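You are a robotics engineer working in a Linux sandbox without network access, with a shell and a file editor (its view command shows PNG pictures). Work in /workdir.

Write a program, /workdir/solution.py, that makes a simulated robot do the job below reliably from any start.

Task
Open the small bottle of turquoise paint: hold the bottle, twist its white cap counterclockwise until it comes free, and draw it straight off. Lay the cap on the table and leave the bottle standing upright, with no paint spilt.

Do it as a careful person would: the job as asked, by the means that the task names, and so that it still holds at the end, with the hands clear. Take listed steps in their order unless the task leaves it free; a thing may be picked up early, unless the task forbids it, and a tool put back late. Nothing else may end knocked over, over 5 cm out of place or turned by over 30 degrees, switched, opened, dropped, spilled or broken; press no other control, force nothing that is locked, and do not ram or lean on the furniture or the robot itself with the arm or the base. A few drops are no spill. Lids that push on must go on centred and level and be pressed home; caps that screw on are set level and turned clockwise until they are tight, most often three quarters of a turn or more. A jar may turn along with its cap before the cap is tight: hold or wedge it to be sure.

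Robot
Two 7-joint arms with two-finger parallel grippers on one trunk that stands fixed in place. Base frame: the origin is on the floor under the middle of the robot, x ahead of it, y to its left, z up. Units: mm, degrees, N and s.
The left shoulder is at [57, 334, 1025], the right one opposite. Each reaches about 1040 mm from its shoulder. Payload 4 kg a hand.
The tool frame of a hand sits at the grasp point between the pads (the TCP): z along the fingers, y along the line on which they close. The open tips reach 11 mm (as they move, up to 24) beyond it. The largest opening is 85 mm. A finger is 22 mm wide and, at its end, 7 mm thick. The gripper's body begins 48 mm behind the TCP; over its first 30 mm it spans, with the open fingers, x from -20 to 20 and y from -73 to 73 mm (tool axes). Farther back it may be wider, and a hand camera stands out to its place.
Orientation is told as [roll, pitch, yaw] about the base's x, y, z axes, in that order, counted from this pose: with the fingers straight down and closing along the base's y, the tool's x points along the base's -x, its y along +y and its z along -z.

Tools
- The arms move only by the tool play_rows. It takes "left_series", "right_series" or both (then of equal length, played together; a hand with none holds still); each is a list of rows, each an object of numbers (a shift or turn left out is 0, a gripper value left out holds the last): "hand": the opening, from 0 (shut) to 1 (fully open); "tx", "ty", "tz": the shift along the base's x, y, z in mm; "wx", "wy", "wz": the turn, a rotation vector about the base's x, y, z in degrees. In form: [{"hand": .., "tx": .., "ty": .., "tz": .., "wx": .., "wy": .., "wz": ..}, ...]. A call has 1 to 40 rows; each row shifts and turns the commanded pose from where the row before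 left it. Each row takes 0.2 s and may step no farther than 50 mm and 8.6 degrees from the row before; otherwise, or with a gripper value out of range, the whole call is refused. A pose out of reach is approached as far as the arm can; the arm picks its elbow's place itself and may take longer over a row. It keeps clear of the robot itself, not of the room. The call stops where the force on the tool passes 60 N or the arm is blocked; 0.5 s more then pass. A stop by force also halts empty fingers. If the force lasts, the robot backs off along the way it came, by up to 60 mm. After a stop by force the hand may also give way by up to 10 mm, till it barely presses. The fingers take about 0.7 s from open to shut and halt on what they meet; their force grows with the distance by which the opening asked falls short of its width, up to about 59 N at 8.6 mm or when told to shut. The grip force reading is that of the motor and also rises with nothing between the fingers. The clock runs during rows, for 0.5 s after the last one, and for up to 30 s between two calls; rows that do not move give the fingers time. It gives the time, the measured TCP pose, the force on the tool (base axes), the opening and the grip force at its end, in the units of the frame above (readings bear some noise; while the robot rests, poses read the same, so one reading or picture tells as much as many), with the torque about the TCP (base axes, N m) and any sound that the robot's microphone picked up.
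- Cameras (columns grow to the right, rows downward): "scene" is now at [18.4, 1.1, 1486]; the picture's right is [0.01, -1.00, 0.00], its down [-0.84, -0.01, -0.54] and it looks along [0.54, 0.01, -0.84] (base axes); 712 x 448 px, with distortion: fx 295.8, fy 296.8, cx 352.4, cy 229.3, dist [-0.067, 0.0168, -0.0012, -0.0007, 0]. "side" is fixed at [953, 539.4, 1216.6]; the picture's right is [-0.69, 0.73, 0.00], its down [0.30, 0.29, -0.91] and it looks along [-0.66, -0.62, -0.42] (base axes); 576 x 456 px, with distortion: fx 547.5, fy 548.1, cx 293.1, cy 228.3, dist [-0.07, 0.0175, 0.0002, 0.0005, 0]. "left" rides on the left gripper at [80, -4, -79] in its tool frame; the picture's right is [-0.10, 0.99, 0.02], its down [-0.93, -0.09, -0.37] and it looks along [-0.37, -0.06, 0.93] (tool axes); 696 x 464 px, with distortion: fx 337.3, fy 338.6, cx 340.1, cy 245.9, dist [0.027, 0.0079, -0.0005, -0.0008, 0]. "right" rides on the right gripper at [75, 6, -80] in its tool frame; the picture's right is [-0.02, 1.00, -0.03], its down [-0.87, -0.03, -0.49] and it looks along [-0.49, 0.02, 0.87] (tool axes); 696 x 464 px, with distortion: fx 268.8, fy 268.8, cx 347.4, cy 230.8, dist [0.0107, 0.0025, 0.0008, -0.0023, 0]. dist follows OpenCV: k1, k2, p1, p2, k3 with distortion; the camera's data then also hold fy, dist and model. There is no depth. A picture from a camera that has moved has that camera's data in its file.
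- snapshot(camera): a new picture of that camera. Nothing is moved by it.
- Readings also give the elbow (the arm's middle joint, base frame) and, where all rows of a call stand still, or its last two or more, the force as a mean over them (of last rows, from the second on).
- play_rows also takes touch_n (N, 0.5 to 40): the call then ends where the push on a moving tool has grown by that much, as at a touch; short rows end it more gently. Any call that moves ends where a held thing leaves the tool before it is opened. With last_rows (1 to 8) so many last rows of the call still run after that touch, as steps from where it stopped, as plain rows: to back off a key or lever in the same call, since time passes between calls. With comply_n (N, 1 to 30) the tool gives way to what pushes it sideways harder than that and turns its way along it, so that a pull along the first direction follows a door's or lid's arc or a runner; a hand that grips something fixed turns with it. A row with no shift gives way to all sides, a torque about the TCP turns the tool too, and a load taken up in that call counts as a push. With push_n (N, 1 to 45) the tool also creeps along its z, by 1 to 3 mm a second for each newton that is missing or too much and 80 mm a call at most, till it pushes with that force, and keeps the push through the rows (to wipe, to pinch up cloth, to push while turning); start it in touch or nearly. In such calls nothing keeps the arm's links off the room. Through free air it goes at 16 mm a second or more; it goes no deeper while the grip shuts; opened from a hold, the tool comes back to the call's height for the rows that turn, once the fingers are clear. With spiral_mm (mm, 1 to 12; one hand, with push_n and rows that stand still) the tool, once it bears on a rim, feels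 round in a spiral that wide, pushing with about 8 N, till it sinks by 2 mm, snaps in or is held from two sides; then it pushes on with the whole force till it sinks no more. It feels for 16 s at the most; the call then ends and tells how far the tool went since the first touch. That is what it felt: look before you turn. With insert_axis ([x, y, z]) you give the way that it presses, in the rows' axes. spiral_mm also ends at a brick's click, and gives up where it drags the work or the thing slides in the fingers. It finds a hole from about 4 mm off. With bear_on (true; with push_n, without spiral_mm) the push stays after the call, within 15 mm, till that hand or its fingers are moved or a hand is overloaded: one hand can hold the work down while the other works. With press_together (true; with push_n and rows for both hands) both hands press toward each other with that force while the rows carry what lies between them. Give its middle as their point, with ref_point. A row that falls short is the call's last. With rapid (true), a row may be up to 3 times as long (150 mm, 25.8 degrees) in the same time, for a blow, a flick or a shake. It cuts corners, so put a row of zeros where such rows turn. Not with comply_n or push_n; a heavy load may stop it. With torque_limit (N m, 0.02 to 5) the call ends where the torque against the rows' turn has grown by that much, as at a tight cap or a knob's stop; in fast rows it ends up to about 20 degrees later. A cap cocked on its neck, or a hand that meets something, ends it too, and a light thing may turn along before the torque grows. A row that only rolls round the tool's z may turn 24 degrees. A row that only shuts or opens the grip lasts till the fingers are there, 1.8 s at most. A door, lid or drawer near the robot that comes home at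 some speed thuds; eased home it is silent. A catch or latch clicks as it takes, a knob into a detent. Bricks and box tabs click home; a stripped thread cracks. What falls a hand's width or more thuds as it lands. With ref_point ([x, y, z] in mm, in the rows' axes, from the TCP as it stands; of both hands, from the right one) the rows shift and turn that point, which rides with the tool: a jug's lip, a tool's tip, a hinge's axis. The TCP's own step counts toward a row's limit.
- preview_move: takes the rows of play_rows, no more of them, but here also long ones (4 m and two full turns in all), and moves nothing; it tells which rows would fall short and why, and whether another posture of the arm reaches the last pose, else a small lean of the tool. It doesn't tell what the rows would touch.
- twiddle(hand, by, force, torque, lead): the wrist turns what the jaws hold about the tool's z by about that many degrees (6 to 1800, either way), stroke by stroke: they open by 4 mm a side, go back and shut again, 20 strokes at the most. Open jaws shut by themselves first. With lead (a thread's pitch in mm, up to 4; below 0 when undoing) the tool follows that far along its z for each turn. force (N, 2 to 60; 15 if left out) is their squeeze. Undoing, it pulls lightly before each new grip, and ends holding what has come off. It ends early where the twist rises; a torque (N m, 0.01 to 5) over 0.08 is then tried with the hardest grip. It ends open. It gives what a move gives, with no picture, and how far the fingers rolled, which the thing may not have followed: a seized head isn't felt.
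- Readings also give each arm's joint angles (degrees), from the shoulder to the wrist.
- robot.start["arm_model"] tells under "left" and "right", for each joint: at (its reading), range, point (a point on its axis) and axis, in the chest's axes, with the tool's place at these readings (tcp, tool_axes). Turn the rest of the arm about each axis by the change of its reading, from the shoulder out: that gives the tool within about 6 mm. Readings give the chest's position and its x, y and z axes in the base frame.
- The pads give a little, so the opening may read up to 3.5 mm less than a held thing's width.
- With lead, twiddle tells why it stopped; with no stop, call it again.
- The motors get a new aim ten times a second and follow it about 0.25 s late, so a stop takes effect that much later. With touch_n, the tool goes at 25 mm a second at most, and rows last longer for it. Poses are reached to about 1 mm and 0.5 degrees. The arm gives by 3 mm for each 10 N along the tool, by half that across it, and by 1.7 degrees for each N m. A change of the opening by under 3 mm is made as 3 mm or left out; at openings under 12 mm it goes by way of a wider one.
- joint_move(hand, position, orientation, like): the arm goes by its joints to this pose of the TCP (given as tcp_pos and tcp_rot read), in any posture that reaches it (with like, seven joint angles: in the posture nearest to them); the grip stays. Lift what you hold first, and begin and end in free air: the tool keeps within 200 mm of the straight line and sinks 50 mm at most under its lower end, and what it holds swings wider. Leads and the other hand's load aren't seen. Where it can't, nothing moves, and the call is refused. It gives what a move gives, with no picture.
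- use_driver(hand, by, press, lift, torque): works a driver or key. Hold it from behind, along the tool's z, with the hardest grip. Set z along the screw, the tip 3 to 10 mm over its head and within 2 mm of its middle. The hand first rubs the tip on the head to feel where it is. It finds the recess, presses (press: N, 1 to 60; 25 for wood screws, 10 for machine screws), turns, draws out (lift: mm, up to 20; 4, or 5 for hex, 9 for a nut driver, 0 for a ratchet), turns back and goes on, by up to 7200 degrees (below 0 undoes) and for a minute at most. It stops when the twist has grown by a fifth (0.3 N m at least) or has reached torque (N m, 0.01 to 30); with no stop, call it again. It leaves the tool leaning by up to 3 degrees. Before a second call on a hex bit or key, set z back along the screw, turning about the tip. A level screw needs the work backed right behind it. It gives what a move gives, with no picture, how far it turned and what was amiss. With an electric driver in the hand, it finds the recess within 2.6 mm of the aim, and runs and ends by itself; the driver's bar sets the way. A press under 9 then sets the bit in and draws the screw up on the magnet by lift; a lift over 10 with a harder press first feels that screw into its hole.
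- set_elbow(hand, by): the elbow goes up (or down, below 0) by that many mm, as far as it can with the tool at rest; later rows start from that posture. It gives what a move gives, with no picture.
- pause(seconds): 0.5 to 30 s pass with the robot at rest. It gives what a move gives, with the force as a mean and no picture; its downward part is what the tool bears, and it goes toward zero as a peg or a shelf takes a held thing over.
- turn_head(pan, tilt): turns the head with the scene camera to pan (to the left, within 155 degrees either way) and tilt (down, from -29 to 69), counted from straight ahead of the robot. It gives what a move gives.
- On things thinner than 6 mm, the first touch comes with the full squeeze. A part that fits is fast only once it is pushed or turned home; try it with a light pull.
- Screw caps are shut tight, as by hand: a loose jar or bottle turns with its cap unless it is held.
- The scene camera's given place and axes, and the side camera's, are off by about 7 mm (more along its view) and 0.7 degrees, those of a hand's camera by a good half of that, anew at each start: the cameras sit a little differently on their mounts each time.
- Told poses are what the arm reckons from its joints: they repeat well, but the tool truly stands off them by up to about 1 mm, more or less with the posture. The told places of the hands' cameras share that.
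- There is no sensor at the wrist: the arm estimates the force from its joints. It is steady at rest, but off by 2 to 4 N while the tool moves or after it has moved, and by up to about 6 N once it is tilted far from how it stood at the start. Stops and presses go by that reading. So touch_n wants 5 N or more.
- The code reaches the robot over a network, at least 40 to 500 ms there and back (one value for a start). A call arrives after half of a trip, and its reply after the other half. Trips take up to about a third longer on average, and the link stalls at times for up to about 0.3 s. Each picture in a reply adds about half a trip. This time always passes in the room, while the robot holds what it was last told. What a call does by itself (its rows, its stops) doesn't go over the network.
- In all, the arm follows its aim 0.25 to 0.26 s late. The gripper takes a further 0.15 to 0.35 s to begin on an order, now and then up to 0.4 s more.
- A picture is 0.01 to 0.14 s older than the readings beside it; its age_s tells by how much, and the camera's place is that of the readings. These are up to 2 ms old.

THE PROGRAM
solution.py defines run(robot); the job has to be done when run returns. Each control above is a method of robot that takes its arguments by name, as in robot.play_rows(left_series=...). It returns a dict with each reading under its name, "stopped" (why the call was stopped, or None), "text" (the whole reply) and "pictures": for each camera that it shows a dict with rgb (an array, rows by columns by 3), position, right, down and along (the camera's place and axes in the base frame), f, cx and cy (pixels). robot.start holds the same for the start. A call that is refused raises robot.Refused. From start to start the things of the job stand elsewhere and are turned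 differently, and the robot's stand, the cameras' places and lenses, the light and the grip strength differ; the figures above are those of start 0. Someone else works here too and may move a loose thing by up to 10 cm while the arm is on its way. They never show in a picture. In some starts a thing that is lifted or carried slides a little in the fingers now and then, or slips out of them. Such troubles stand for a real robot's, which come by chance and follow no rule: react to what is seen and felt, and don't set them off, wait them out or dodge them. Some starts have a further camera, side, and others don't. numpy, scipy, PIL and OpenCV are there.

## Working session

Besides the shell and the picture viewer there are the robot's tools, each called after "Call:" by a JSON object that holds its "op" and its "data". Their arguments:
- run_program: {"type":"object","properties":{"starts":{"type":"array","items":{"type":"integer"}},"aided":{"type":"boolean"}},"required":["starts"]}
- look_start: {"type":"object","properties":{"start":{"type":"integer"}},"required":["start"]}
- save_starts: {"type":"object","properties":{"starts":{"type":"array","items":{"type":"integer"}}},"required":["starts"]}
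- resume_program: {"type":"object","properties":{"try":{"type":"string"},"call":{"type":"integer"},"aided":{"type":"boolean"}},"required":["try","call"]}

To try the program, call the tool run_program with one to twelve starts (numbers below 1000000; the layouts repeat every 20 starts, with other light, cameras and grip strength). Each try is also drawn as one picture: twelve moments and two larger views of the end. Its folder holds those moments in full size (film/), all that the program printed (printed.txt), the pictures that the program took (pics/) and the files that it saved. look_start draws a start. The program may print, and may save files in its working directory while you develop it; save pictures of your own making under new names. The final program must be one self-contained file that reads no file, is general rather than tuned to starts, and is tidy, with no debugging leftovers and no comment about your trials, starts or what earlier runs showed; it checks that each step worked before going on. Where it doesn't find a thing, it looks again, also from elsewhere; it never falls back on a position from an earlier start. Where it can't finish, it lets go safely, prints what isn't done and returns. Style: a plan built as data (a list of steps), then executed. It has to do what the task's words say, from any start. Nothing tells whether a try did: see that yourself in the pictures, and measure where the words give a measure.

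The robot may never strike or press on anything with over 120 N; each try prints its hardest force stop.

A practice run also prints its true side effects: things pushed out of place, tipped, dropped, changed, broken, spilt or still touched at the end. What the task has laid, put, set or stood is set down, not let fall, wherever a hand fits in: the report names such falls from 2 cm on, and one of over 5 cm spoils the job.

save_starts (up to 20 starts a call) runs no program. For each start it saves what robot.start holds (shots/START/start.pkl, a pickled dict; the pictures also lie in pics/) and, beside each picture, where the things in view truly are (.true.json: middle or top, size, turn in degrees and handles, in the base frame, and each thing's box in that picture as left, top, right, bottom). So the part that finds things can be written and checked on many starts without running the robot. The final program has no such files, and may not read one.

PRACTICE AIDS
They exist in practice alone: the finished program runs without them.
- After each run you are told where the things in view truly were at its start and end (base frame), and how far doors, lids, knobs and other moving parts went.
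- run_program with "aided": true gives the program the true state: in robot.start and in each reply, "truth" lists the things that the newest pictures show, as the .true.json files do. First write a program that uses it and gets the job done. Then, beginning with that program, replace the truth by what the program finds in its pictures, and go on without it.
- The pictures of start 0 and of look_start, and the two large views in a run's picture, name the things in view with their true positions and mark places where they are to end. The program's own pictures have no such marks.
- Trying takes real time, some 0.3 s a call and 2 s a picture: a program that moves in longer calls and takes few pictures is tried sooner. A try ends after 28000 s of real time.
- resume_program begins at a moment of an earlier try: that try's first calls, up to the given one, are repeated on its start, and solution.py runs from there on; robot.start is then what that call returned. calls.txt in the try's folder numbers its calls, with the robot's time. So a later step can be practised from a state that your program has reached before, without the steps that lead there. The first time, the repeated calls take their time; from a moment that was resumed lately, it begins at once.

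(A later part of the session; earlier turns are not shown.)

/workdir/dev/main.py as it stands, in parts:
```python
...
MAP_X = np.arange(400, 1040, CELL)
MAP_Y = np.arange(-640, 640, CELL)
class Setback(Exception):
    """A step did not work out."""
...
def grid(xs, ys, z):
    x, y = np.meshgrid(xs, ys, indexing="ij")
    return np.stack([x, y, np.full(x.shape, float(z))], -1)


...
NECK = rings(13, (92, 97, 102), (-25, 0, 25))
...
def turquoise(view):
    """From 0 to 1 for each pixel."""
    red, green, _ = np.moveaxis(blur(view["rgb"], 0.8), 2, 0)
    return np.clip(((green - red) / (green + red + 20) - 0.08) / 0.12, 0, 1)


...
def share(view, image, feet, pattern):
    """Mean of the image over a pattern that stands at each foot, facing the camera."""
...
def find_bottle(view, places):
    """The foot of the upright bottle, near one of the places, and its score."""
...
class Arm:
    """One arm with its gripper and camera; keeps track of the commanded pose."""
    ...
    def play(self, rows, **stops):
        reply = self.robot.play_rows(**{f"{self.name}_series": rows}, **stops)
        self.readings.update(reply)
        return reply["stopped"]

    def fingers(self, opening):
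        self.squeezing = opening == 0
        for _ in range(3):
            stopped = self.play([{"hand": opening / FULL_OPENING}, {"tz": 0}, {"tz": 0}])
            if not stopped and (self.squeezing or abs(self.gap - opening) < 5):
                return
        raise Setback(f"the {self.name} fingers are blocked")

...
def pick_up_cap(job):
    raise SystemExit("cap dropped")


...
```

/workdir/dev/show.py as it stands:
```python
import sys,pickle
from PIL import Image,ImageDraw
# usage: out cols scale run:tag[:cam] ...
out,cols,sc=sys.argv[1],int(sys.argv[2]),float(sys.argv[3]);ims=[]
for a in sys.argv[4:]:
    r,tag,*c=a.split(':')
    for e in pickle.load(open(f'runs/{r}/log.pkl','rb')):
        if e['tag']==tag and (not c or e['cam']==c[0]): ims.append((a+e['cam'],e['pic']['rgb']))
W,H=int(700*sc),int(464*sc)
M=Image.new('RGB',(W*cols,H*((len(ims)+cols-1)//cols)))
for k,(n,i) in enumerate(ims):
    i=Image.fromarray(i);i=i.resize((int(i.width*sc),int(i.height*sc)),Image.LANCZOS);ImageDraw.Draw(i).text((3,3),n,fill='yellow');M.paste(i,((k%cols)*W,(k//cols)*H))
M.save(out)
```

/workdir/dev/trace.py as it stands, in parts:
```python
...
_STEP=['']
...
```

Call:
{"op": "run_program", "data": {"starts": [43,44,45,46,47,48,49,60,61,62,63,64]}}

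```text
start 43: the program ran to its end; ended at 174 s after 78 calls; force stops 0; side effects: none; picture: runs/008_start43/film.png
truly, at the start (base frame, mm): turquoise paint bottle middle [681.0, 81.0, 810.0], turned 53.0 degrees; turquoise paint bottle cap middle [681.0, 81.0, 854.0], turned 53.0 degrees
truly, at the end (base frame, mm): turquoise paint bottle middle [682.0, 82.0, 810.0], turned 54.0 degrees; turquoise paint bottle cap middle [711.0, 191.0, 770.0], turned 18.0 degrees; small blue brush middle [922.0, 19.0, 767.0], turned 36.0 degrees; black timer case middle [1001.0, 202.0, 811.0], turned -129.0 degrees; white mixing cup middle [917.0, 381.0, 779.0], turned -133.0 degrees; cream rosette middle [941.0, -52.0, 766.0], turned -97.0 degrees; upturned cap of gold paint middle [993.0, 350.0, 772.0], turned -59.0 degrees; turntable plate middle [953.0, 497.0, 805.0], turned to 0.0 degrees (shut 0.0, open 360.0); turntable stand middle [953.0, 497.0, 780.0], turned -136.0 degrees; winged plaque middle [1129.0, 125.0, 770.0], turned -49.0 degrees; gold paint bottle cap middle [1063.0, 449.0, 855.0], turned -70.0 degrees
truly, parts that move: turntable plate turns from 0 (shut) to 360 (open) degrees: 0 at the start, 0 to 0 on the way, 0 at the end
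Done: the bottle stands open and its cap lies on the table.

start 44: the program ran to its end; ended at 179 s after 86 calls; force stops 0; side effects: none; picture: runs/008_start44/film.png
truly, at the start (base frame, mm): turquoise paint bottle middle [781.0, 88.0, 803.0], turned 23.0 degrees; turquoise paint bottle cap middle [781.0, 88.0, 847.0], turned 23.0 degrees
truly, at the end (base frame, mm): turquoise paint bottle middle [687.0, 127.0, 803.0], turned 24.0 degrees; turquoise paint bottle cap middle [703.0, 242.0, 763.0], turned -15.0 degrees; small blue brush middle [900.0, -8.0, 759.0], turned 114.0 degrees; cream rosette middle [846.0, -125.0, 758.0], turned -65.0 degrees; black timer case middle [994.0, 184.0, 798.0], turned -132.0 degrees; upturned cap of gold paint middle [991.0, 298.0, 765.0], turned -42.0 degrees; white mixing cup middle [992.0, 372.0, 772.0], turned -113.0 degrees; turntable plate middle [979.0, 491.0, 798.0], turned to 0.0 degrees (shut 0.0, open 360.0); turntable stand middle [979.0, 491.0, 772.0], turned -57.0 degrees
truly, parts that move: turntable plate turns from 0 (shut) to 360 (open) degrees: 0 at the start, 0 to 0 on the way, 0 at the end
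Done: the bottle stands open and its cap lies on the table.

start 45: the program ran to its end; ended at 185 s after 87 calls; force stops 0; side effects: none; picture: runs/008_start45/film.png
truly, at the start (base frame, mm): turquoise paint bottle middle [834.0, 121.0, 804.0], turned -124.0 degrees; turquoise paint bottle cap middle [834.0, 121.0, 848.0], turned -124.0 degrees; cream rosette middle [889.0, -41.0, 759.0], turned -74.0 degrees; white mixing cup middle [916.0, 452.0, 773.0], turned -86.0 degrees
truly, at the end (base frame, mm): turquoise paint bottle middle [693.0, 158.0, 804.0], turned -125.0 degrees; turquoise paint bottle cap middle [720.0, 267.0, 764.0], turned -165.0 degrees; small blue brush middle [928.0, 155.0, 760.0], turned 110.0 degrees; black timer case middle [994.0, 277.0, 800.0], turned -126.0 degrees; white mixing cup middle [916.0, 452.0, 773.0], turned -86.0 degrees; cream rosette middle [889.0, -41.0, 759.0], turned -74.0 degrees; upturned cap of gold paint middle [1046.0, 432.0, 766.0], turned -55.0 degrees; turntable plate middle [928.0, 582.0, 799.0], turned to 0.0 degrees (shut 0.0, open 360.0); turntable stand middle [928.0, 582.0, 773.0], turned -30.0 degrees; winged plaque middle [1135.0, 229.0, 764.0], turned -28.0 degrees
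truly, parts that move: turntable plate turns from 0 (shut) to 360 (open) degrees: 0 at the start, 0 to 0 on the way, 0 at the end
Done: the bottle stands open and its cap lies on the table.

start 46: the program ran to its end; ended at 148 s after 79 calls; force stops 0; side effects: none; picture: runs/008_start46/film.png
truly, at the start (base frame, mm): turquoise paint bottle middle [679.0, 169.0, 804.0], turned 3.0 degrees; turquoise paint bottle cap middle [679.0, 169.0, 848.0], turned 3.0 degrees
truly, at the end (base frame, mm): turquoise paint bottle middle [679.0, 173.0, 804.0], turned 4.0 degrees; turquoise paint bottle cap middle [716.0, 278.0, 764.0], turned -36.0 degrees; white mixing cup middle [974.0, 306.0, 773.0], turned -119.0 degrees; black timer case middle [1020.0, 124.0, 805.0], turned -131.0 degrees; small blue brush middle [938.0, -42.0, 761.0], turned 24.0 degrees; turntable plate middle [1030.0, 444.0, 799.0], turned to 0.0 degrees (shut 0.0, open 360.0); upturned cap of gold paint middle [1068.0, 263.0, 766.0], turned -84.0 degrees; turntable stand middle [1030.0, 444.0, 774.0], turned -133.0 degrees; gold paint bottle cap middle [1099.0, 320.0, 849.0], turned -25.0 degrees; gold paint bottle middle [1099.0, 320.0, 805.0], turned -25.0 degrees; cream rosette middle [917.0, -183.0, 760.0], turned -86.0 degrees
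truly, parts that move: turntable plate turns from 0 (shut) to 360 (open) degrees: 0 at the start, 0 to 0 on the way, 0 at the end
Done: the bottle stands open and its cap lies on the table.

start 47: the program ran to its end; ended at 153 s after 79 calls; force stops 0; side effects: none; picture: runs/008_start47/film.png
truly, at the start (base frame, mm): turquoise paint bottle middle [677.0, 86.0, 803.0], turned 97.0 degrees; turquoise paint bottle cap middle [677.0, 86.0, 847.0], turned 97.0 degrees
truly, at the end (base frame, mm): turquoise paint bottle middle [677.0, 88.0, 803.0], turned 96.0 degrees; turquoise paint bottle cap middle [721.0, 191.0, 762.0], turned 58.0 degrees; black timer case middle [962.0, 248.0, 801.0], turned -128.0 degrees; cream rosette middle [886.0, -65.0, 758.0], turned -122.0 degrees; small blue brush middle [947.0, 47.0, 759.0], turned 18.0 degrees; white mixing cup middle [938.0, 381.0, 771.0], turned -132.0 degrees; upturned cap of gold paint middle [1013.0, 323.0, 764.0], turned -137.0 degrees; winged plaque middle [1107.0, 188.0, 763.0], turned -30.0 degrees; gold paint bottle cap middle [1032.0, 484.0, 847.0], turned -41.0 degrees; glue gun cord middle [895.0, -309.0, 763.0]; square-cornered wood block middle [1033.0, -70.0, 761.0], turned -1.0 degrees; gold paint bottle middle [1032.0, 484.0, 803.0], turned -41.0 degrees; empty uncapped paint bottle middle [1096.0, 412.0, 803.0], turned -109.0 degrees
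Done: the bottle stands open and its cap lies on the table.

start 48: the program ran to its end; ended at 191 s after 86 calls; force stops 0; side effects: none; picture: runs/008_start48/film.png
truly, at the start (base frame, mm): turquoise paint bottle middle [759.0, 162.0, 813.0], turned 141.0 degrees; turquoise paint bottle cap middle [759.0, 162.0, 857.0], turned 141.0 degrees
truly, at the end (base frame, mm): turquoise paint bottle middle [696.0, 172.0, 813.0], turned 143.0 degrees; turquoise paint bottle cap middle [659.0, 281.0, 772.0], turned 102.0 degrees; small blue brush middle [890.0, 39.0, 769.0], turned 45.0 degrees; black timer case middle [958.0, 257.0, 810.0], turned -125.0 degrees; cream rosette middle [944.0, 7.0, 768.0], turned -106.0 degrees; white mixing cup middle [919.0, 475.0, 782.0], turned -111.0 degrees; upturned cap of gold paint middle [1035.0, 380.0, 775.0], turned -71.0 degrees; turntable plate middle [906.0, 621.0, 808.0], turned to 0.0 degrees (shut 0.0, open 360.0); turntable stand middle [906.0, 621.0, 782.0], turned -104.0 degrees
truly, parts that move: turntable plate turns from 0 (shut) to 360 (open) degrees: 0 at the start, 0 to 0 on the way, 0 at the end
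Done: the bottle stands open and its cap lies on the table.

start 49: the program ran to its end; ended at 164 s after 87 calls; force stops 0; side effects: none; picture: runs/008_start49/film.png
truly, at the start (base frame, mm): turquoise paint bottle middle [774.0, -2.0, 805.0], turned 55.0 degrees; turquoise paint bottle cap middle [774.0, -2.0, 849.0], turned 55.0 degrees
truly, at the end (base frame, mm): turquoise paint bottle middle [659.0, -66.0, 805.0], turned 55.0 degrees; turquoise paint bottle cap middle [691.0, -171.0, 764.0], turned 10.0 degrees; cream rosette middle [872.0, -177.0, 760.0], turned -91.0 degrees; small blue brush middle [959.0, -152.0, 761.0], turned 90.0 degrees; square-cornered wood block middle [1056.0, -278.0, 763.0], turned -8.0 degrees; black timer case middle [1027.0, 47.0, 804.0], turned -136.0 degrees; glue gun cord middle [925.0, -481.0, 765.0]; powdered wood tag middle [1022.0, -401.0, 759.0], turned -92.0 degrees
Done: the bottle stands open and its cap lies on the table.

start 60: the program ran to its end; ended at 183 s after 84 calls; force stops 0; side effects: none; picture: runs/008_start60/film.png
truly, at the start (base frame, mm): turquoise paint bottle middle [668.0, 99.0, 812.0], turned 176.0 degrees; turquoise paint bottle cap middle [668.0, 99.0, 856.0], turned 176.0 degrees; white mixing cup middle [900.0, 367.0, 781.0], turned -91.0 degrees
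truly, at the end (base frame, mm): turquoise paint bottle middle [669.0, 100.0, 812.0], turned 178.0 degrees; turquoise paint bottle cap middle [713.0, 205.0, 772.0], turned -139.0 degrees; white mixing cup middle [900.0, 367.0, 781.0], turned -91.0 degrees; cream rosette middle [873.0, -37.0, 767.0], turned -107.0 degrees; black timer case middle [985.0, 219.0, 810.0], turned -126.0 degrees; small blue brush middle [1006.0, 91.0, 768.0], turned 127.0 degrees; turntable plate middle [905.0, 535.0, 807.0], turned to 0.0 degrees (shut 0.0, open 360.0); turntable stand middle [905.0, 535.0, 782.0], turned -59.0 degrees; gold paint bottle cap middle [1054.0, 427.0, 857.0], turned -100.0 degrees; gold paint bottle middle [1054.0, 427.0, 813.0], turned -100.0 degrees; empty uncapped paint bottle middle [1112.0, 372.0, 813.0], turned -66.0 degrees
truly, parts that move: turntable plate turns from 0 (shut) to 360 (open) degrees: 0 at the start, 0 to 0 on the way, 0 at the end
Done: the bottle stands open and its cap lies on the table.

start 61: the program ran to its end; ended at 166 s after 85 calls; force stops 0; side effects: none; picture: runs/008_start61/film.png
truly, at the start (base frame, mm): turquoise paint bottle middle [801.0, 246.0, 803.0], turned 122.0 degrees; turquoise paint bottle cap middle [801.0, 246.0, 847.0], turned 122.0 degrees
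truly, at the end (base frame, mm): turquoise paint bottle middle [716.0, 259.0, 803.0], turned 120.0 degrees; turquoise paint bottle cap middle [664.0, 360.0, 762.0], turned 82.0 degrees; small blue brush middle [897.0, 154.0, 759.0], turned 102.0 degrees; cream rosette middle [854.0, 24.0, 758.0], turned -37.0 degrees; black timer case middle [953.0, 294.0, 802.0], turned -126.0 degrees; white mixing cup middle [970.0, 506.0, 771.0], turned -84.0 degrees; turntable plate middle [897.0, 642.0, 797.0], turned to -0.0 degrees (shut 0.0, open 360.0); upturned cap of gold paint middle [1025.0, 394.0, 764.0], turned -94.0 degrees; turntable stand middle [897.0, 642.0, 772.0], turned -141.0 degrees; gold paint bottle cap middle [1046.0, 456.0, 847.0], turned -68.0 degrees; gold paint bottle middle [1046.0, 456.0, 803.0], turned -68.0 degrees
truly, parts that move: turntable plate turns from 0 (shut) to 360 (open) degrees: -0 at the start, -0 to -0 on the way, -0 at the end
Done: the bottle stands open and its cap lies on the table.

start 62: the program ran to its end; ended at 155 s after 79 calls; force stops 0; side effects: none; picture: runs/008_start62/film.png
truly, at the start (base frame, mm): turquoise paint bottle middle [587.0, -18.0, 805.0], turned 47.0 degrees; turquoise paint bottle cap middle [587.0, -18.0, 849.0], turned 47.0 degrees
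truly, at the end (base frame, mm): turquoise paint bottle middle [589.0, -21.0, 805.0], turned 48.0 degrees; turquoise paint bottle cap middle [699.0, -104.0, 764.0], turned 8.0 degrees; cream rosette middle [900.0, -119.0, 760.0], turned -49.0 degrees; small blue brush middle [953.0, 15.0, 761.0], turned 49.0 degrees; square-cornered wood block middle [1016.0, -135.0, 763.0], turned 0.0 degrees; glue gun cord middle [902.0, -364.0, 765.0]; powdered wood tag middle [1001.0, -261.0, 759.0], turned -84.0 degrees; black timer case middle [941.0, 182.0, 799.0], turned -127.0 degrees
Done: the bottle stands open and its cap lies on the table.

start 63: the program ran to its end; ended at 171 s after 94 calls; force stops 0; side effects: none; picture: runs/008_start63/film.png
truly, at the start (base frame, mm): turquoise paint bottle middle [681.0, 81.0, 810.0], turned 53.0 degrees; turquoise paint bottle cap middle [681.0, 81.0, 854.0], turned 53.0 degrees
truly, at the end (base frame, mm): turquoise paint bottle middle [683.0, 83.0, 810.0], turned 53.0 degrees; turquoise paint bottle cap middle [698.0, 194.0, 770.0], turned 13.0 degrees
truly, parts that move: turntable plate turns from 0 (shut) to 360 (open) degrees: 0 at the start, 0 to 0 on the way, 0 at the end
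Could not see that the bottle stands open: the bottle does not look open
Done: the bottle stands open and its cap lies on the table.

start 64: the program ran to its end; ended at 169 s after 87 calls; force stops 0; side effects: none; picture: runs/008_start64/film.png
truly, at the start (base frame, mm): turquoise paint bottle middle [781.0, 88.0, 803.0], turned 23.0 degrees; turquoise paint bottle cap middle [781.0, 88.0, 847.0], turned 23.0 degrees; cream rosette middle [846.0, -125.0, 758.0], turned -65.0 degrees
truly, at the end (base frame, mm): turquoise paint bottle middle [686.0, 128.0, 803.0], turned 24.0 degrees; turquoise paint bottle cap middle [720.0, 235.0, 763.0], turned -15.0 degrees; black timer case middle [994.0, 184.0, 798.0], turned -132.0 degrees; small blue brush middle [900.0, -8.0, 759.0], turned 114.0 degrees; upturned cap of gold paint middle [991.0, 298.0, 765.0], turned -42.0 degrees; cream rosette middle [846.0, -125.0, 758.0], turned -65.0 degrees; white mixing cup middle [992.0, 372.0, 772.0], turned -113.0 degrees; turntable plate middle [979.0, 491.0, 798.0], turned to 0.0 degrees (shut 0.0, open 360.0); turntable stand middle [979.0, 491.0, 772.0], turned -57.0 degrees; gold paint bottle cap middle [1129.0, 406.0, 847.0], turned -139.0 degrees; winged plaque middle [1129.0, 96.0, 763.0], turned -70.0 degrees
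truly, parts that move: turntable plate turns from 0 (shut) to 360 (open) degrees: 0 at the start, 0 to 0 on the way, 0 at the end
Done: the bottle stands open and its cap lies on the table.
```

```bash
cd /workdir && cut -c1-170 runs/008_start63/trace.txt | tail -36; python3 dev/show.py dev/m.png 3 0.7 008_start63:check_result; grep -A40 "== unscrew" runs/008_start60/trace.txt | cut -c1-200 | tail -22
```

```text
== check_result
77 snap scene []
      find_bottle [[698.5, 79.0, 762.6], 0.77]
78 snap left []
      find_bottle [[686.6, 80.0, 762.6], 1.0]
79 snap right []
      find_bottle [[683.8, 83.0, 762.6], 0.94]
      is_open False
   -> table 762.6 foot [686.6, 80.0, 762.6] cap [701.7, 191.7, 777.6] heading 49.2
80 play_ l [0, 0, 0, 0] 152.1 [699.2, 192.0, 912.5] oz 850.4 F [0.3, -1.0, -2.2] Tz 0.0 gap 60.1 0.0 [20, 56, 25, 44, -21, 84, -92]  
81 play_ l [0, 0, 55, 0] 153.5 [699.2, 191.9, 967.8] oz 850.4 F [-0.6, 0.5, -1.9] Tz -0.07 gap 60.1 0.1 [19, 55, 25, 35, -20, 93, -94]  
82 play_ l [0, 0, 0, 0] 155.0 [699.2, 191.9, 967.7] oz 850.4 F [-0.3, 0.4, -1.3] Tz -0.09 gap 84.8 0.0 [19, 55, 25, 35, -20, 93, -94]  
83 joint l [0, 0, 0, 0] 159.1 [540.0, 219.7, 1050.5] oz 850.4 F [-0.9, 2.5, -2.7] Tz -0.15 gap 84.8 0.1 [39, 5, 21, 112, 17, 31, -31]  
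84 play_ r [0, 0, 0, 0] 160.7 [608.3, -4.0, 850.4] oz 1050.3 F [1.7, -0.2, -2.1] Tz 0.23 gap 60.3 0.1 [-5, 67, -27, 119, 35, -66, 22]  
85 play_ r [0, 0, 117, 0] 162.9 [608.6, -4.8, 967.4] oz 1050.4 F [1.4, -1.7, -3.4] Tz 0.29 gap 60.3 0.0 [-8, 49, -33, 122, 32, -54, 14]  
86 play_ r [0, 0, 0, 0] 164.6 [608.7, -4.7, 967.4] oz 1050.3 F [1.1, -1.3, -3.1] Tz 0.24 gap 85.3 0.0 [-8, 49, -33, 122, 32, -54, 14]  
87 joint r [0, 0, 0, 0] 169.7 [539.6, -219.7, 1049.7] oz 1050.4 F [3.1, 0.3, -1.5] Tz 0.02 gap 85.3 0.0 [33, 5, 14, 111, 18, 31, -32]  
== seek_bottle
88 turn_ r [0, 0, 0, 0] 170.7 [539.6, -219.6, 1049.8] oz 1050.4 F [3.0, 0.2, -1.4] Tz 0.04 gap 85.3 0.1 [33, 5, 14, 111, 18, 31, -32]  
89 snap scene []
      find_bottle [[698.6, 78.9, 762.6], 0.77]
90 snap left []
      find_bottle [[681.7, 79.3, 762.6], 0.78]
91 snap right []
      find_bottle [[680.0, 84.1, 762.6], 0.97]
      is_open True
   -> table 762.6 foot [680.0, 84.1, 762.6] cap [701.7, 191.7, 777.6] heading 49.2
== check_result
92 snap scene []
      find_bottle [[698.5, 78.9, 762.6], 0.77]
93 snap left []
      find_bottle [[681.7, 79.4, 762.6], 0.77]
94 snap right []
      find_bottle [[679.9, 84.1, 762.6], 0.96]
      is_open True
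   -> table 762.6 foot [679.9, 84.1, 762.6] cap [701.7, 191.7, 777.6] heading 49.2
60 play_ r [0, 0, -10, 0] 130.1 [669.4, 99.9, 812.5] oz 879.2 F [-0.4, -2.0, 0.9] Tz 0.05 gap 33.9 26.5 [6, 74, -29, 98, 31, -55, 19] stopped in row 7 (right hand): TOUCH 
61 play_ l [1, -1, -2, -80] 132.9 [670.1, 96.7, 877.5] oz 812.4 F [1.1, -1.3, 1.2] Tz 0.0 gap 44.4 0.0 [23, 56, 7, 47, -6, 77, -28]  
62 play_ l [0, 0, 0, 0] 134.8 [670.3, 97.5, 878.2] oz 812.5 F [-0.9, 2.8, 3.5] Tz -0.04 gap 30.4 26.5 [23, 56, 7, 47, -6, 77, -29]  
63 play_ l [0, 0, 1, 80] 137.6 [669.6, 97.4, 878.6] oz 812.4 F [-0.6, 2.3, 2.8] Tz 0.06 gap 30.4 26.8 [29, 56, 22, 49, -19, 78, -102]  
64 play_ l [0, 0, 7, 0] 139.7 [669.2, 97.3, 883.0] oz 812.4 F [-0.2, 2.2, -0.3] Tz 0.06 gap 30.4 26.6 [28, 56, 22, 48, -19, 79, -102]  
65 play_ l [0, 0, -4, 0] 141.4 [669.4, 97.3, 880.9] oz 812.4 F [-1.4, 2.5, 0.9] Tz -0.01 gap 30.4 26.4 [28, 56, 22, 48, -19, 78, -102]  
66 play_ l [0, 0, 0, 0] 143.4 [669.8, 96.2, 881.3] oz 812.4 F [-0.2, -0.8, 0.6] Tz 0.04 gap 44.4 0.2 [28, 56, 22, 48, -19, 78, -102]  
67 play_ l [0, 0, -3, -80] 146.3 [670.2, 96.3, 878.1] oz 812.4 F [0.8, -0.3, 0.3] Tz 0.08 gap 44.4 0.0 [23, 56, 6, 47, -5, 78, -29]  
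68 play_ l [0, 0, 0, 0] 148.3 [670.2, 96.7, 878.6] oz 812.5 F [1.2, 1.6, 2.6] Tz -0.02 gap 30.4 26.6 [23, 56, 6, 47, -5, 78, -29]  
69 play_ l [0, 0, 0, 80] 151.2 [669.3, 97.4, 879.0] oz 812.7 F [-0.8, 2.8, 3.2] Tz -0.09 gap 30.4 27.0 [29, 56, 22, 49, -19, 77, -102]  
70 play_ l [0, 0, 7, 0] 153.3 [669.2, 97.4, 883.9] oz 812.6 F [-1.2, 1.8, -0.1] Tz -0.05 gap 30.4 26.8 [28, 56, 22, 48, -19, 78, -102]  
71 play_ l [0, 0, 16, 0] 157.0 [670.0, 96.3, 901.3] oz 812.5 F [-0.4, -0.6, 0.0] Tz -0.05 gap 30.4 26.4 [28, 55, 22, 47, -19, 80, -102]  
   -> table 764.8 foot [669.9, 100.7, 764.8] cap [668.5, 97.6, 864.4] heading 50.4
== lay_cap
72 play_ l [43, 110, 0, 0] 159.7 [712.8, 206.1, 900.3] oz 812.5 F [0.1, -1.5, 0.6] Tz 0.02 gap 30.4 27.0 [17, 58, 21, 42, -19, 83, -93]  
73 play_ l [0, 0, -93, 0] 162.0 [712.8, 206.5, 808.3] oz 812.5 F [0.9, -0.6, 0.6] Tz 0.08 gap 30.4 26.7 [18, 62, 20, 50, -20, 71, -91]  
74 play_ l [0, 0, -28, 0] 166.7 [714.1, 206.6, 791.1] oz 812.4 F [0.2, -0.2, 2.1] Tz -0.06 gap 30.4 27.0 [18, 63, 20, 51, -20, 69, -91] stopped in row 19 (left hand): TOUCH 
75 play_ l [0, 0, 0, 0] 168.7 [713.1, 206.5, 790.9] oz 812.4 F [1.7, 0.6, 1.1] Tz -0.06 gap 55.1 0.0 [17, 63, 20, 50, -20, 70, -91]  
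76 play_ l [0, 0, 124, 0] 171.3 [713.0, 206.7, 915.6] oz 812.4 F [0.4, -0.9, 2.3] Tz 0.07 gap 55.1 0.0 [16, 57, 21, 40, -18, 86, -94]  
77 snap left []
      find_cap [711.3, 198.9, 779.8]
   -> table 764.8 foot [669.9, 100.7, 764.8] cap [711.3, 198.9, 779.8] heading 50.4
```

View /workdir/dev/m.png

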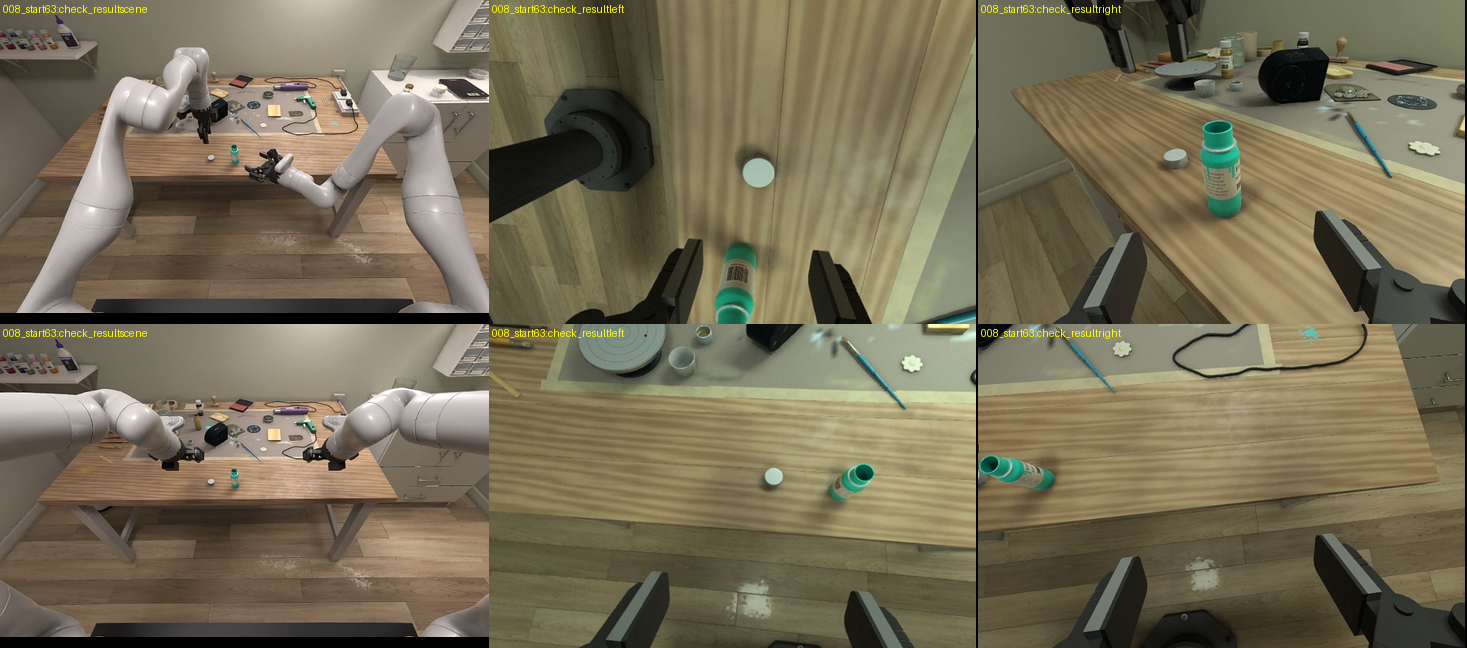

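```bash
cd /workdir && cat > dev/t3.py <<'E'
import pickle,glob,re,sys,numpy as np
sys.path.insert(0,'dev');from main import *
import warnings;warnings.simplefilter('ignore')
R={}
for r in sorted(glob.glob('runs/00[78]_start*')):
    T=open(r+'/trace.txt').read();tab=float(re.findall(r'table ([\d.]+) foot',T)[-1])
    for e in pickle.load(open(r+'/log.pkl','rb')):
        if e['tag'] in('seek_bottle','check_result','hold_bottle'):
            v=e['pic'];f,s=find_bottle(v,grid(MAP_X,MAP_Y,tab))
            st='open' if e['n']>60 else 'capped'
            R.setdefault((st,e['tag'],'scene' if e['cam']=='scene' else 'hand'),[]).append(None if f is None else round(float(share(v,turquoise(v),f,NECK)),2))
for k,v in R.items(): print(k,'none',sum(x is None for x in v),'nan',sum(x is not None and x!=x for x in v),sorted(x for x in v if x is not None and x==x)[:: 1 if k[0]=='open' else -1][:10])
P=[]
for r in sorted(glob.glob('runs/00[78]_start*')):
    L=open(r+'/trace.txt').read().split('\n');o=[]
    for a,b in zip(L,L[1:]):
        if ', 80]' in a and '[0, 0, 7, 0]' in b:
            g=lambda l:np.array(list(map(float,re.search(r'([\d.]+)\] oz ([\d.]+)',l).groups())))
            d=g(b)-g(a);o.append(f"{d[0]-d[1]:.1f}/{d[1]:.1f}{'T' if 'TOUCH' in b else ''}")
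    print(r[5:],*o)
E
python3 dev/t3.py
cat > dev/drop.py <<'E'

# ---- DEV forced drop
_move=Arm.move;_D=[0]
def _dmove(s,goal,axes=None,speed=120,**k):
    if _STEP[0]=='lay_cap' and _D[0]<2:
        rng=np.random.default_rng(int(abs(s.robot.start['pictures']['scene']['f'])*1000))
        u=rng.uniform(0,1.5)-_D[0];_D[0]+=1
        if u<1:
            _D[0]=2;print('FORCED DROP at',round(u,2),np.round(s.aim+u*(goal-s.aim)))
            _move(s,s.aim+u*(goal-s.aim),axes,speed)
            d=(goal-s.aim);d=d/np.linalg.norm(d)*min(8,np.linalg.norm(d)/4)
            s.play([dict(hand=.5,tx=d[0],ty=d[1],tz=d[2])]*4);s.aim=s.aim+4*d;s.fingers(0)
            raise Setback('forced drop')
    return _move(s,goal,axes,speed,**k)
Arm.move=_dmove
E
sed 's/raise SystemExit("cap dropped")/job.cap_laid = True/' dev/main.py | cat - dev/trace.py dev/drop.py > solution.py
```

```text
('capped', 'seek_bottle', 'scene') none 0 nan 0 [0.0, 0.0, 0.0, 0.0, 0.0, 0.0, 0.0, 0.0, 0.0, 0.0]
('capped', 'seek_bottle', 'hand') none 4 nan 3 [0.0, 0.0, 0.0, 0.0, 0.0, 0.0, 0.0, 0.0, 0.0, 0.0]
('capped', 'hold_bottle', 'hand') none 0 nan 0 [0.0, 0.0, 0.0, 0.0, 0.0, 0.0, 0.0, 0.0, 0.0, 0.0]
('open', 'check_result', 'scene') none 0 nan 0 [1.0, 1.0, 1.0, 1.0, 1.0, 1.0, 1.0, 1.0, 1.0, 1.0]
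('open', 'check_result', 'hand') none 1 nan 1 [0.67, 0.98, 1.0, 1.0, 1.0, 1.0, 1.0, 1.0, 1.0, 1.0]
('open', 'seek_bottle', 'scene') none 0 nan 0 [1.0]
('open', 'seek_bottle', 'hand') none 0 nan 0 [1.0, 1.0]
007_start20 0.2/3.1T 0.1/2.5T 0.4/2.1T 6.7/0.1
007_start23 -0.4/5.0T 0.2/3.7T 0.0/3.0 6.4/-0.1
007_start24 0.1/4.8 -0.0/3.9T 0.2/2.8 7.0/0.0
007_start25 0.0/2.9T -0.0/3.3T -0.1/3.2 6.1/0.1
007_start26 3.0/2.4T 0.2/3.1T -0.2/3.4T 7.1/0.0
007_start27 0.0/2.1T -0.3/3.1T -0.2/4.5T 7.0/0.3
007_start28 0.4/3.1T 0.3/4.0T 0.1/1.3T 7.5/0.1
007_start40 0.1/1.9T 0.2/4.0T -0.2/3.2 7.1/0.1
007_start41 -0.1/3.1T 0.1/3.4T 0.0/5.1 7.4/0.0
007_start42 -0.1/3.5T 0.1/2.4T 0.1/2.8T 7.7/0.0
008_start43 0.0/3.1T 0.1/4.3T 0.1/3.0 6.7/0.0
008_start44 -0.0/3.3T 0.1/4.5T -0.4/4.3 7.0/-0.2
008_start45 0.1/3.3T 0.0/3.4T 0.0/4.1T 7.3/0.0
008_start46 0.2/4.7T -0.0/5.2T 0.3/3.8T 6.8/0.0
008_start47 0.1/2.9T 0.2/2.8T 0.1/2.1T 6.6/0.0
008_start48 0.3/3.8T 0.4/4.4T -0.5/4.8 6.7/0.0
008_start49 0.1/3.0T -0.1/3.1T -0.4/3.9T 5.6/0.5
008_start60 -0.2/3.8T -0.1/3.0 0.0/1.3T 4.4/0.0 5.0/-0.1
008_start61 0.4/4.1T -0.4/4.7 0.5/3.0 6.7/0.2
008_start62 0.1/3.6T 0.0/3.1T 0.2/3.7T 7.0/0.1
008_start63 -0.1/4.2T -0.1/3.2T 0.0/3.3T 6.8/0.0
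008_start64 -0.2/3.5T 0.4/1.7T 0.0/3.1T 6.9/-0.1
```

Call:
{"op": "run_program", "data": {"starts": [65,66,67,68,69,80,81,82], "aided": true}}

```text
start 65: the program ran to its end; ended at 187 s after 92 calls; force stops 0; side effects: none; picture: runs/009_start65/film.png
truly, at the start (base frame, mm): turquoise paint bottle middle [834.0, 121.0, 804.0], turned -124.0 degrees; turquoise paint bottle cap middle [834.0, 121.0, 848.0], turned -124.0 degrees; white mixing cup middle [916.0, 452.0, 773.0], turned -86.0 degrees
truly, at the end (base frame, mm): turquoise paint bottle middle [700.0, 160.0, 804.0], turned -126.0 degrees; turquoise paint bottle cap middle [751.0, 261.0, 764.0], turned -164.0 degrees
truly, parts that move: turntable plate turns from 0 (shut) to 360 (open) degrees: 0 at the start, 0 to 0 on the way, 0 at the end
FORCED DROP at 0.18 [732. 264. 875.]
Could not lay the cap on the table: forced drop
Done: the bottle stands open and its cap lies on the table.

start 66: the program ran to its end; ended at 501 s after 222 calls; force stops 0; side effects: none; picture: runs/009_start66/film.png
truly, at the start (base frame, mm): turquoise paint bottle middle [679.0, 169.0, 804.0], turned 3.0 degrees; turquoise paint bottle cap middle [679.0, 169.0, 848.0], turned 3.0 degrees
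truly, at the end (base frame, mm): turquoise paint bottle middle [686.0, 168.0, 804.0], turned 5.0 degrees; turquoise paint bottle cap middle [744.0, 304.0, 764.0], turned -34.0 degrees
truly, parts that move: turntable plate turns from 0 (shut) to 360 (open) degrees: 0 at the start, 0 to 0 on the way, 0 at the end
FORCED DROP at 0.29 [724. 272. 865.]
Could not lay the cap on the table: forced drop
Could not centre the hand over the cap: the two hands' cameras disagree on the cap
Could not centre the hand over the cap: the two hands' cameras disagree on the cap
Could not centre the hand over the cap: the two hands' cameras disagree on the cap
Could not centre the hand over the cap: the two hands' cameras disagree on the cap
Could not centre the hand over the cap: the two hands' cameras disagree on the cap
Not done: centre the hand over the cap; set the fingers around the cap; unscrew the cap and draw it off; pick up the fallen cap; lay the cap on the table; let go of the bottle; see that the bottle stands open

start 67: the program ran to its end; ended at 180 s after 86 calls; force stops 0; side effects: none; picture: runs/009_start67/film.png
truly, at the start (base frame, mm): turquoise paint bottle middle [677.0, 86.0, 803.0], turned 97.0 degrees; turquoise paint bottle cap middle [677.0, 86.0, 847.0], turned 97.0 degrees
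truly, at the end (base frame, mm): 
FORCED DROP at 0.19 [708. 196. 872.]
Could not lay the cap on the table: forced drop
Done: the bottle stands open and its cap lies on the table.

start 68: the program ran to its end; ended at 166 s after 93 calls; force stops 0; side effects: none; picture: runs/009_start68/film.png
truly, at the start (base frame, mm): turquoise paint bottle middle [759.0, 162.0, 813.0], turned 141.0 degrees; turquoise paint bottle cap middle [759.0, 162.0, 857.0], turned 141.0 degrees
truly, at the end (base frame, mm): turquoise paint bottle middle [696.0, 172.0, 813.0], turned 142.0 degrees; turquoise paint bottle cap middle [675.0, 284.0, 772.0], turned 103.0 degrees
truly, parts that move: turntable plate turns from 0 (shut) to 360 (open) degrees: 0 at the start, 0 to 0 on the way, 0 at the end
FORCED DROP at 0.32 [676. 284. 871.]
Could not lay the cap on the table: forced drop
Done: the bottle stands open and its cap lies on the table.

start 69: the program ran to its end; ended at 178 s after 93 calls; force stops 0; side effects: none; picture: runs/009_start69/film.png
truly, at the start (base frame, mm): turquoise paint bottle middle [774.0, -2.0, 805.0], turned 55.0 degrees; turquoise paint bottle cap middle [774.0, -2.0, 849.0], turned 55.0 degrees; cream rosette middle [872.0, -177.0, 760.0], turned -91.0 degrees
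truly, at the end (base frame, mm): 
FORCED DROP at 0.03 [664. -65. 892.]
Could not lay the cap on the table: forced drop
Done: the bottle stands open and its cap lies on the table.

start 80: the program ran to its end; ended at 157 s after 84 calls; force stops 0; side effects: none; picture: runs/009_start80/film.png
truly, at the start (base frame, mm): turquoise paint bottle middle [668.0, 99.0, 812.0], turned 176.0 degrees; turquoise paint bottle cap middle [668.0, 99.0, 856.0], turned 176.0 degrees; cream rosette middle [873.0, -37.0, 767.0], turned -107.0 degrees
truly, at the end (base frame, mm): turquoise paint bottle middle [666.0, 99.0, 812.0], turned 178.0 degrees; turquoise paint bottle cap middle [698.0, 180.0, 772.0], turned 143.0 degrees
truly, parts that move: turntable plate turns from 0 (shut) to 360 (open) degrees: 0 at the start, 0 to 0 on the way, 0 at the end
FORCED DROP at 0.66 [694. 166. 899.]
Could not lay the cap on the table: forced drop
Done: the bottle stands open and its cap lies on the table.

start 81: the program ran to its end; ended at 195 s after 91 calls; force stops 0; side effects: none; picture: runs/009_start81/film.png
truly, at the start (base frame, mm): turquoise paint bottle middle [801.0, 246.0, 803.0], turned 122.0 degrees; turquoise paint bottle cap middle [801.0, 246.0, 847.0], turned 122.0 degrees
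truly, at the end (base frame, mm): turquoise paint bottle middle [714.0, 259.0, 803.0], turned 121.0 degrees; turquoise paint bottle cap middle [732.0, 355.0, 770.0], turned 82.0 degrees
truly, parts that move: turntable plate turns from 0 (shut) to 360 (open) degrees: -0 at the start, -0 to -0 on the way, -0 at the end
FORCED DROP at 0.76 [703. 345. 889.]
Could not lay the cap on the table: forced drop
Done: the bottle stands open and its cap lies on the table.

start 82: the program ran to its end; ended at 178 s after 85 calls; force stops 0; side effects: none; picture: runs/009_start82/film.png
truly, at the start (base frame, mm): turquoise paint bottle middle [587.0, -18.0, 805.0], turned 47.0 degrees; turquoise paint bottle cap middle [587.0, -18.0, 849.0], turned 47.0 degrees
truly, at the end (base frame, mm): turquoise paint bottle middle [586.0, -21.0, 805.0], turned 48.0 degrees; turquoise paint bottle cap middle [667.0, -99.0, 764.0], turned -40.0 degrees
FORCED DROP at 0.75 [666. -83. 893.]
Could not lay the cap on the table: forced drop
Done: the bottle stands open and its cap lies on the table.
```

```bash
cd /workdir && grep -A16 "== unscrew" runs/007_start26/trace.txt | cut -c1-220
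```

```text
== unscrew_cap
42 play_ l [0, 0, 0, 0] 82.3 [680.9, 167.4, 866.7] oz 805.6 F [0.8, 0.2, 0.9] Tz 0.06 gap 30.4 76.0 [18, 55, 9, 53, -8, 74, -22]  
43 play_ l [0, 0, 1, 80] 84.9 [681.0, 167.3, 867.7] oz 805.6 F [2.4, 2.3, 1.0] Tz 0.13 gap 30.4 76.0 [24, 56, 26, 54, -22, 75, -95]  
44 play_ l [0, 0, 7, 0] 86.9 [681.4, 168.0, 873.1] oz 808.0 F [-1.0, 2.2, 2.1] Tz 0.01 gap 30.4 76.0 [24, 55, 26, 53, -21, 76, -95] stopped in row 6 (left hand): TOUCH 
45 play_ l [0, 0, -3, 0] 88.0 [681.3, 167.5, 871.3] oz 807.3 F [-0.3, 1.6, 5.3] Tz 0.03 gap 30.4 75.4 [24, 55, 26, 53, -21, 75, -95]  
46 play_ l [0, 0, 0, 0] 90.5 [681.8, 168.0, 873.8] oz 809.0 F [0.1, -0.7, -0.6] Tz 0.01 gap 43.9 0.0 [24, 55, 26, 53, -21, 76, -95]  
47 play_ r [0, 0, -10, 0] 93.2 [676.6, 162.4, 803.6] oz 873.9 F [-0.6, 0.4, 1.0] Tz -0.31 gap 33.1 60.9 [16, 74, -24, 90, 26, -53, 15] stopped in row 9 (right hand): TOUCH 
48 play_ l [0, -1, -3, -80] 95.8 [682.1, 167.3, 870.7] oz 803.6 F [0.4, -0.3, -0.4] Tz 0.04 gap 43.9 0.0 [18, 54, 8, 53, -7, 73, -22]  
49 play_ l [0, 0, 0, 0] 97.6 [681.8, 167.9, 871.3] oz 803.6 F [-0.7, 1.5, 1.4] Tz 0.14 gap 30.4 75.5 [18, 54, 8, 53, -7, 74, -22]  
50 play_ l [0, 0, 1, 80] 100.2 [681.3, 167.5, 872.4] oz 803.6 F [-1.2, 2.2, -0.6] Tz 0.01 gap 30.4 75.6 [24, 55, 25, 53, -21, 76, -95]  
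51 play_ l [0, 0, 7, 0] 102.2 [681.3, 167.4, 875.7] oz 806.7 F [-0.8, 2.1, -1.8] Tz -0.03 gap 30.4 75.7 [24, 55, 25, 53, -20, 76, -95] stopped in row 6 (left hand): TOUCH 
52 play_ l [0, 0, 0, 0] 103.0 [681.3, 167.7, 875.6] oz 806.6 F [-0.8, 1.6, -1.4] Tz -0.03 gap 30.4 75.7 [24, 55, 25, 53, -20, 76, -95]  
53 play_ l [0, 0, 0, 0] 104.6 [681.4, 167.0, 875.4] oz 806.6 F [1.3, 0.4, -0.5] Tz -0.07 gap 43.9 0.1 [24, 55, 25, 53, -21, 76, -95]  
54 play_ l [0, 0, -7, -80] 107.2 [681.4, 166.9, 868.4] oz 806.5 F [0.2, 0.8, 0.7] Tz 0.01 gap 43.9 0.0 [18, 55, 8, 52, -6, 74, -23]  
55 play_ l [0, 0, 0, 0] 109.4 [681.6, 167.5, 868.8] oz 806.3 F [-1.4, 1.8, 1.5] Tz 0.0 gap 30.0 75.8 [18, 55, 8, 52, -6, 74, -23]  
56 play_ l [0, 0, 1, 80] 112.0 [681.3, 167.2, 870.2] oz 806.5 F [-0.3, 5.7, 1.7] Tz -0.05 gap 30.0 75.3 [24, 55, 24, 54, -20, 74, -96]  
57 play_ l [0, 0, 7, 0] 114.0 [681.2, 168.0, 873.4] oz 809.9 F [-1.6, 0.5, -2.3] Tz -0.07 gap 30.0 75.5 [24, 55, 24, 54, -20, 75, -95] stopped in row 6 (left hand): TOUCH 
```

```bash
cd /workdir && python3 dev/show.py dev/m.png 3 0.7 009_start67:check_result 009_start69:check_result 009_start81:check_result 009_start82:check_result; grep -A12 "== seek_bottle" runs/009_start66/trace.txt | cut -c1-150 | sed -n 14,30p; python3 - <<'E'
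import pickle,glob
for r in sorted(glob.glob('runs/009*')):
    L=pickle.load(open(r+'/log.pkl','rb'));print(r,[[(t['centre'],t['tilt']) for t in e['truth'].values()] for e in L[-3:] if e['truth']][:1])
E
```

```text
--
== seek_bottle
78 turn_ r [0, 0, 0, 0] 195.6 [539.8, -219.7, 1049.8] oz 1050.0 F [0.7, 2.4, -0.6] Tz -0.14 gap 85.3 0.0 [32, 5, 13, 112, 19, 31, -32]  
79 snap scene [([681.0, 169.0, 804.0], 4.0, 0), ([744.0, 304.0, 764.0], -34.0, 0)]
      find_bottle [[682.8, 182.0, 756.6], 0.69]
80 snap left [([681.0, 169.0, 804.0], 4.0, 0), ([744.0, 304.0, 764.0], -34.0, 0)]
      find_bottle [[685.9, 169.1, 756.6], 0.42]
81 snap right [([681.0, 169.0, 804.0], 4.0, 0), ([744.0, 304.0, 764.0], -34.0, 0)]
      find_bottle [[680.0, 171.0, 756.6], 0.97]
      is_open False
   -> table 756.6 foot [680.0, 171.0, 756.6] cap [680.9, 169.7, 856.0] heading 51.1
== share_work
   -> table 756.6 foot [680.0, 171.0, 756.6] cap [680.9, 169.7, 856.0] heading 50.9
== hold_bottle
--
== seek_bottle
107 turn_ r [0, 0, 0, 0] 256.9 [540.1, -219.9, 1049.9] oz 1050.2 F [1.2, 1.9, -1.5] Tz -0.15 gap 85.3 0.1 [33, 5, 14, 112, 19, 31, -32]  
runs/009_start65 [[([700.0, 160.0, 804.0], 0), ([751.0, 261.0, 764.0], 0)]]
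runs/009_start66 [[([685.0, 168.0, 804.0], 0), ([744.0, 304.0, 764.0], 0)]]
runs/009_start67 []
runs/009_start68 [[([696.0, 172.0, 813.0], 0), ([675.0, 284.0, 772.0], 0)]]
runs/009_start69 []
runs/009_start80 [[([666.0, 99.0, 812.0], 0), ([698.0, 180.0, 772.0], 0)]]
runs/009_start81 [[([714.0, 259.0, 803.0], 0), ([732.0, 355.0, 770.0], 90)]]
runs/009_start82 [[([586.0, -21.0, 805.0], 0), ([667.0, -99.0, 764.0], 180)]]
```

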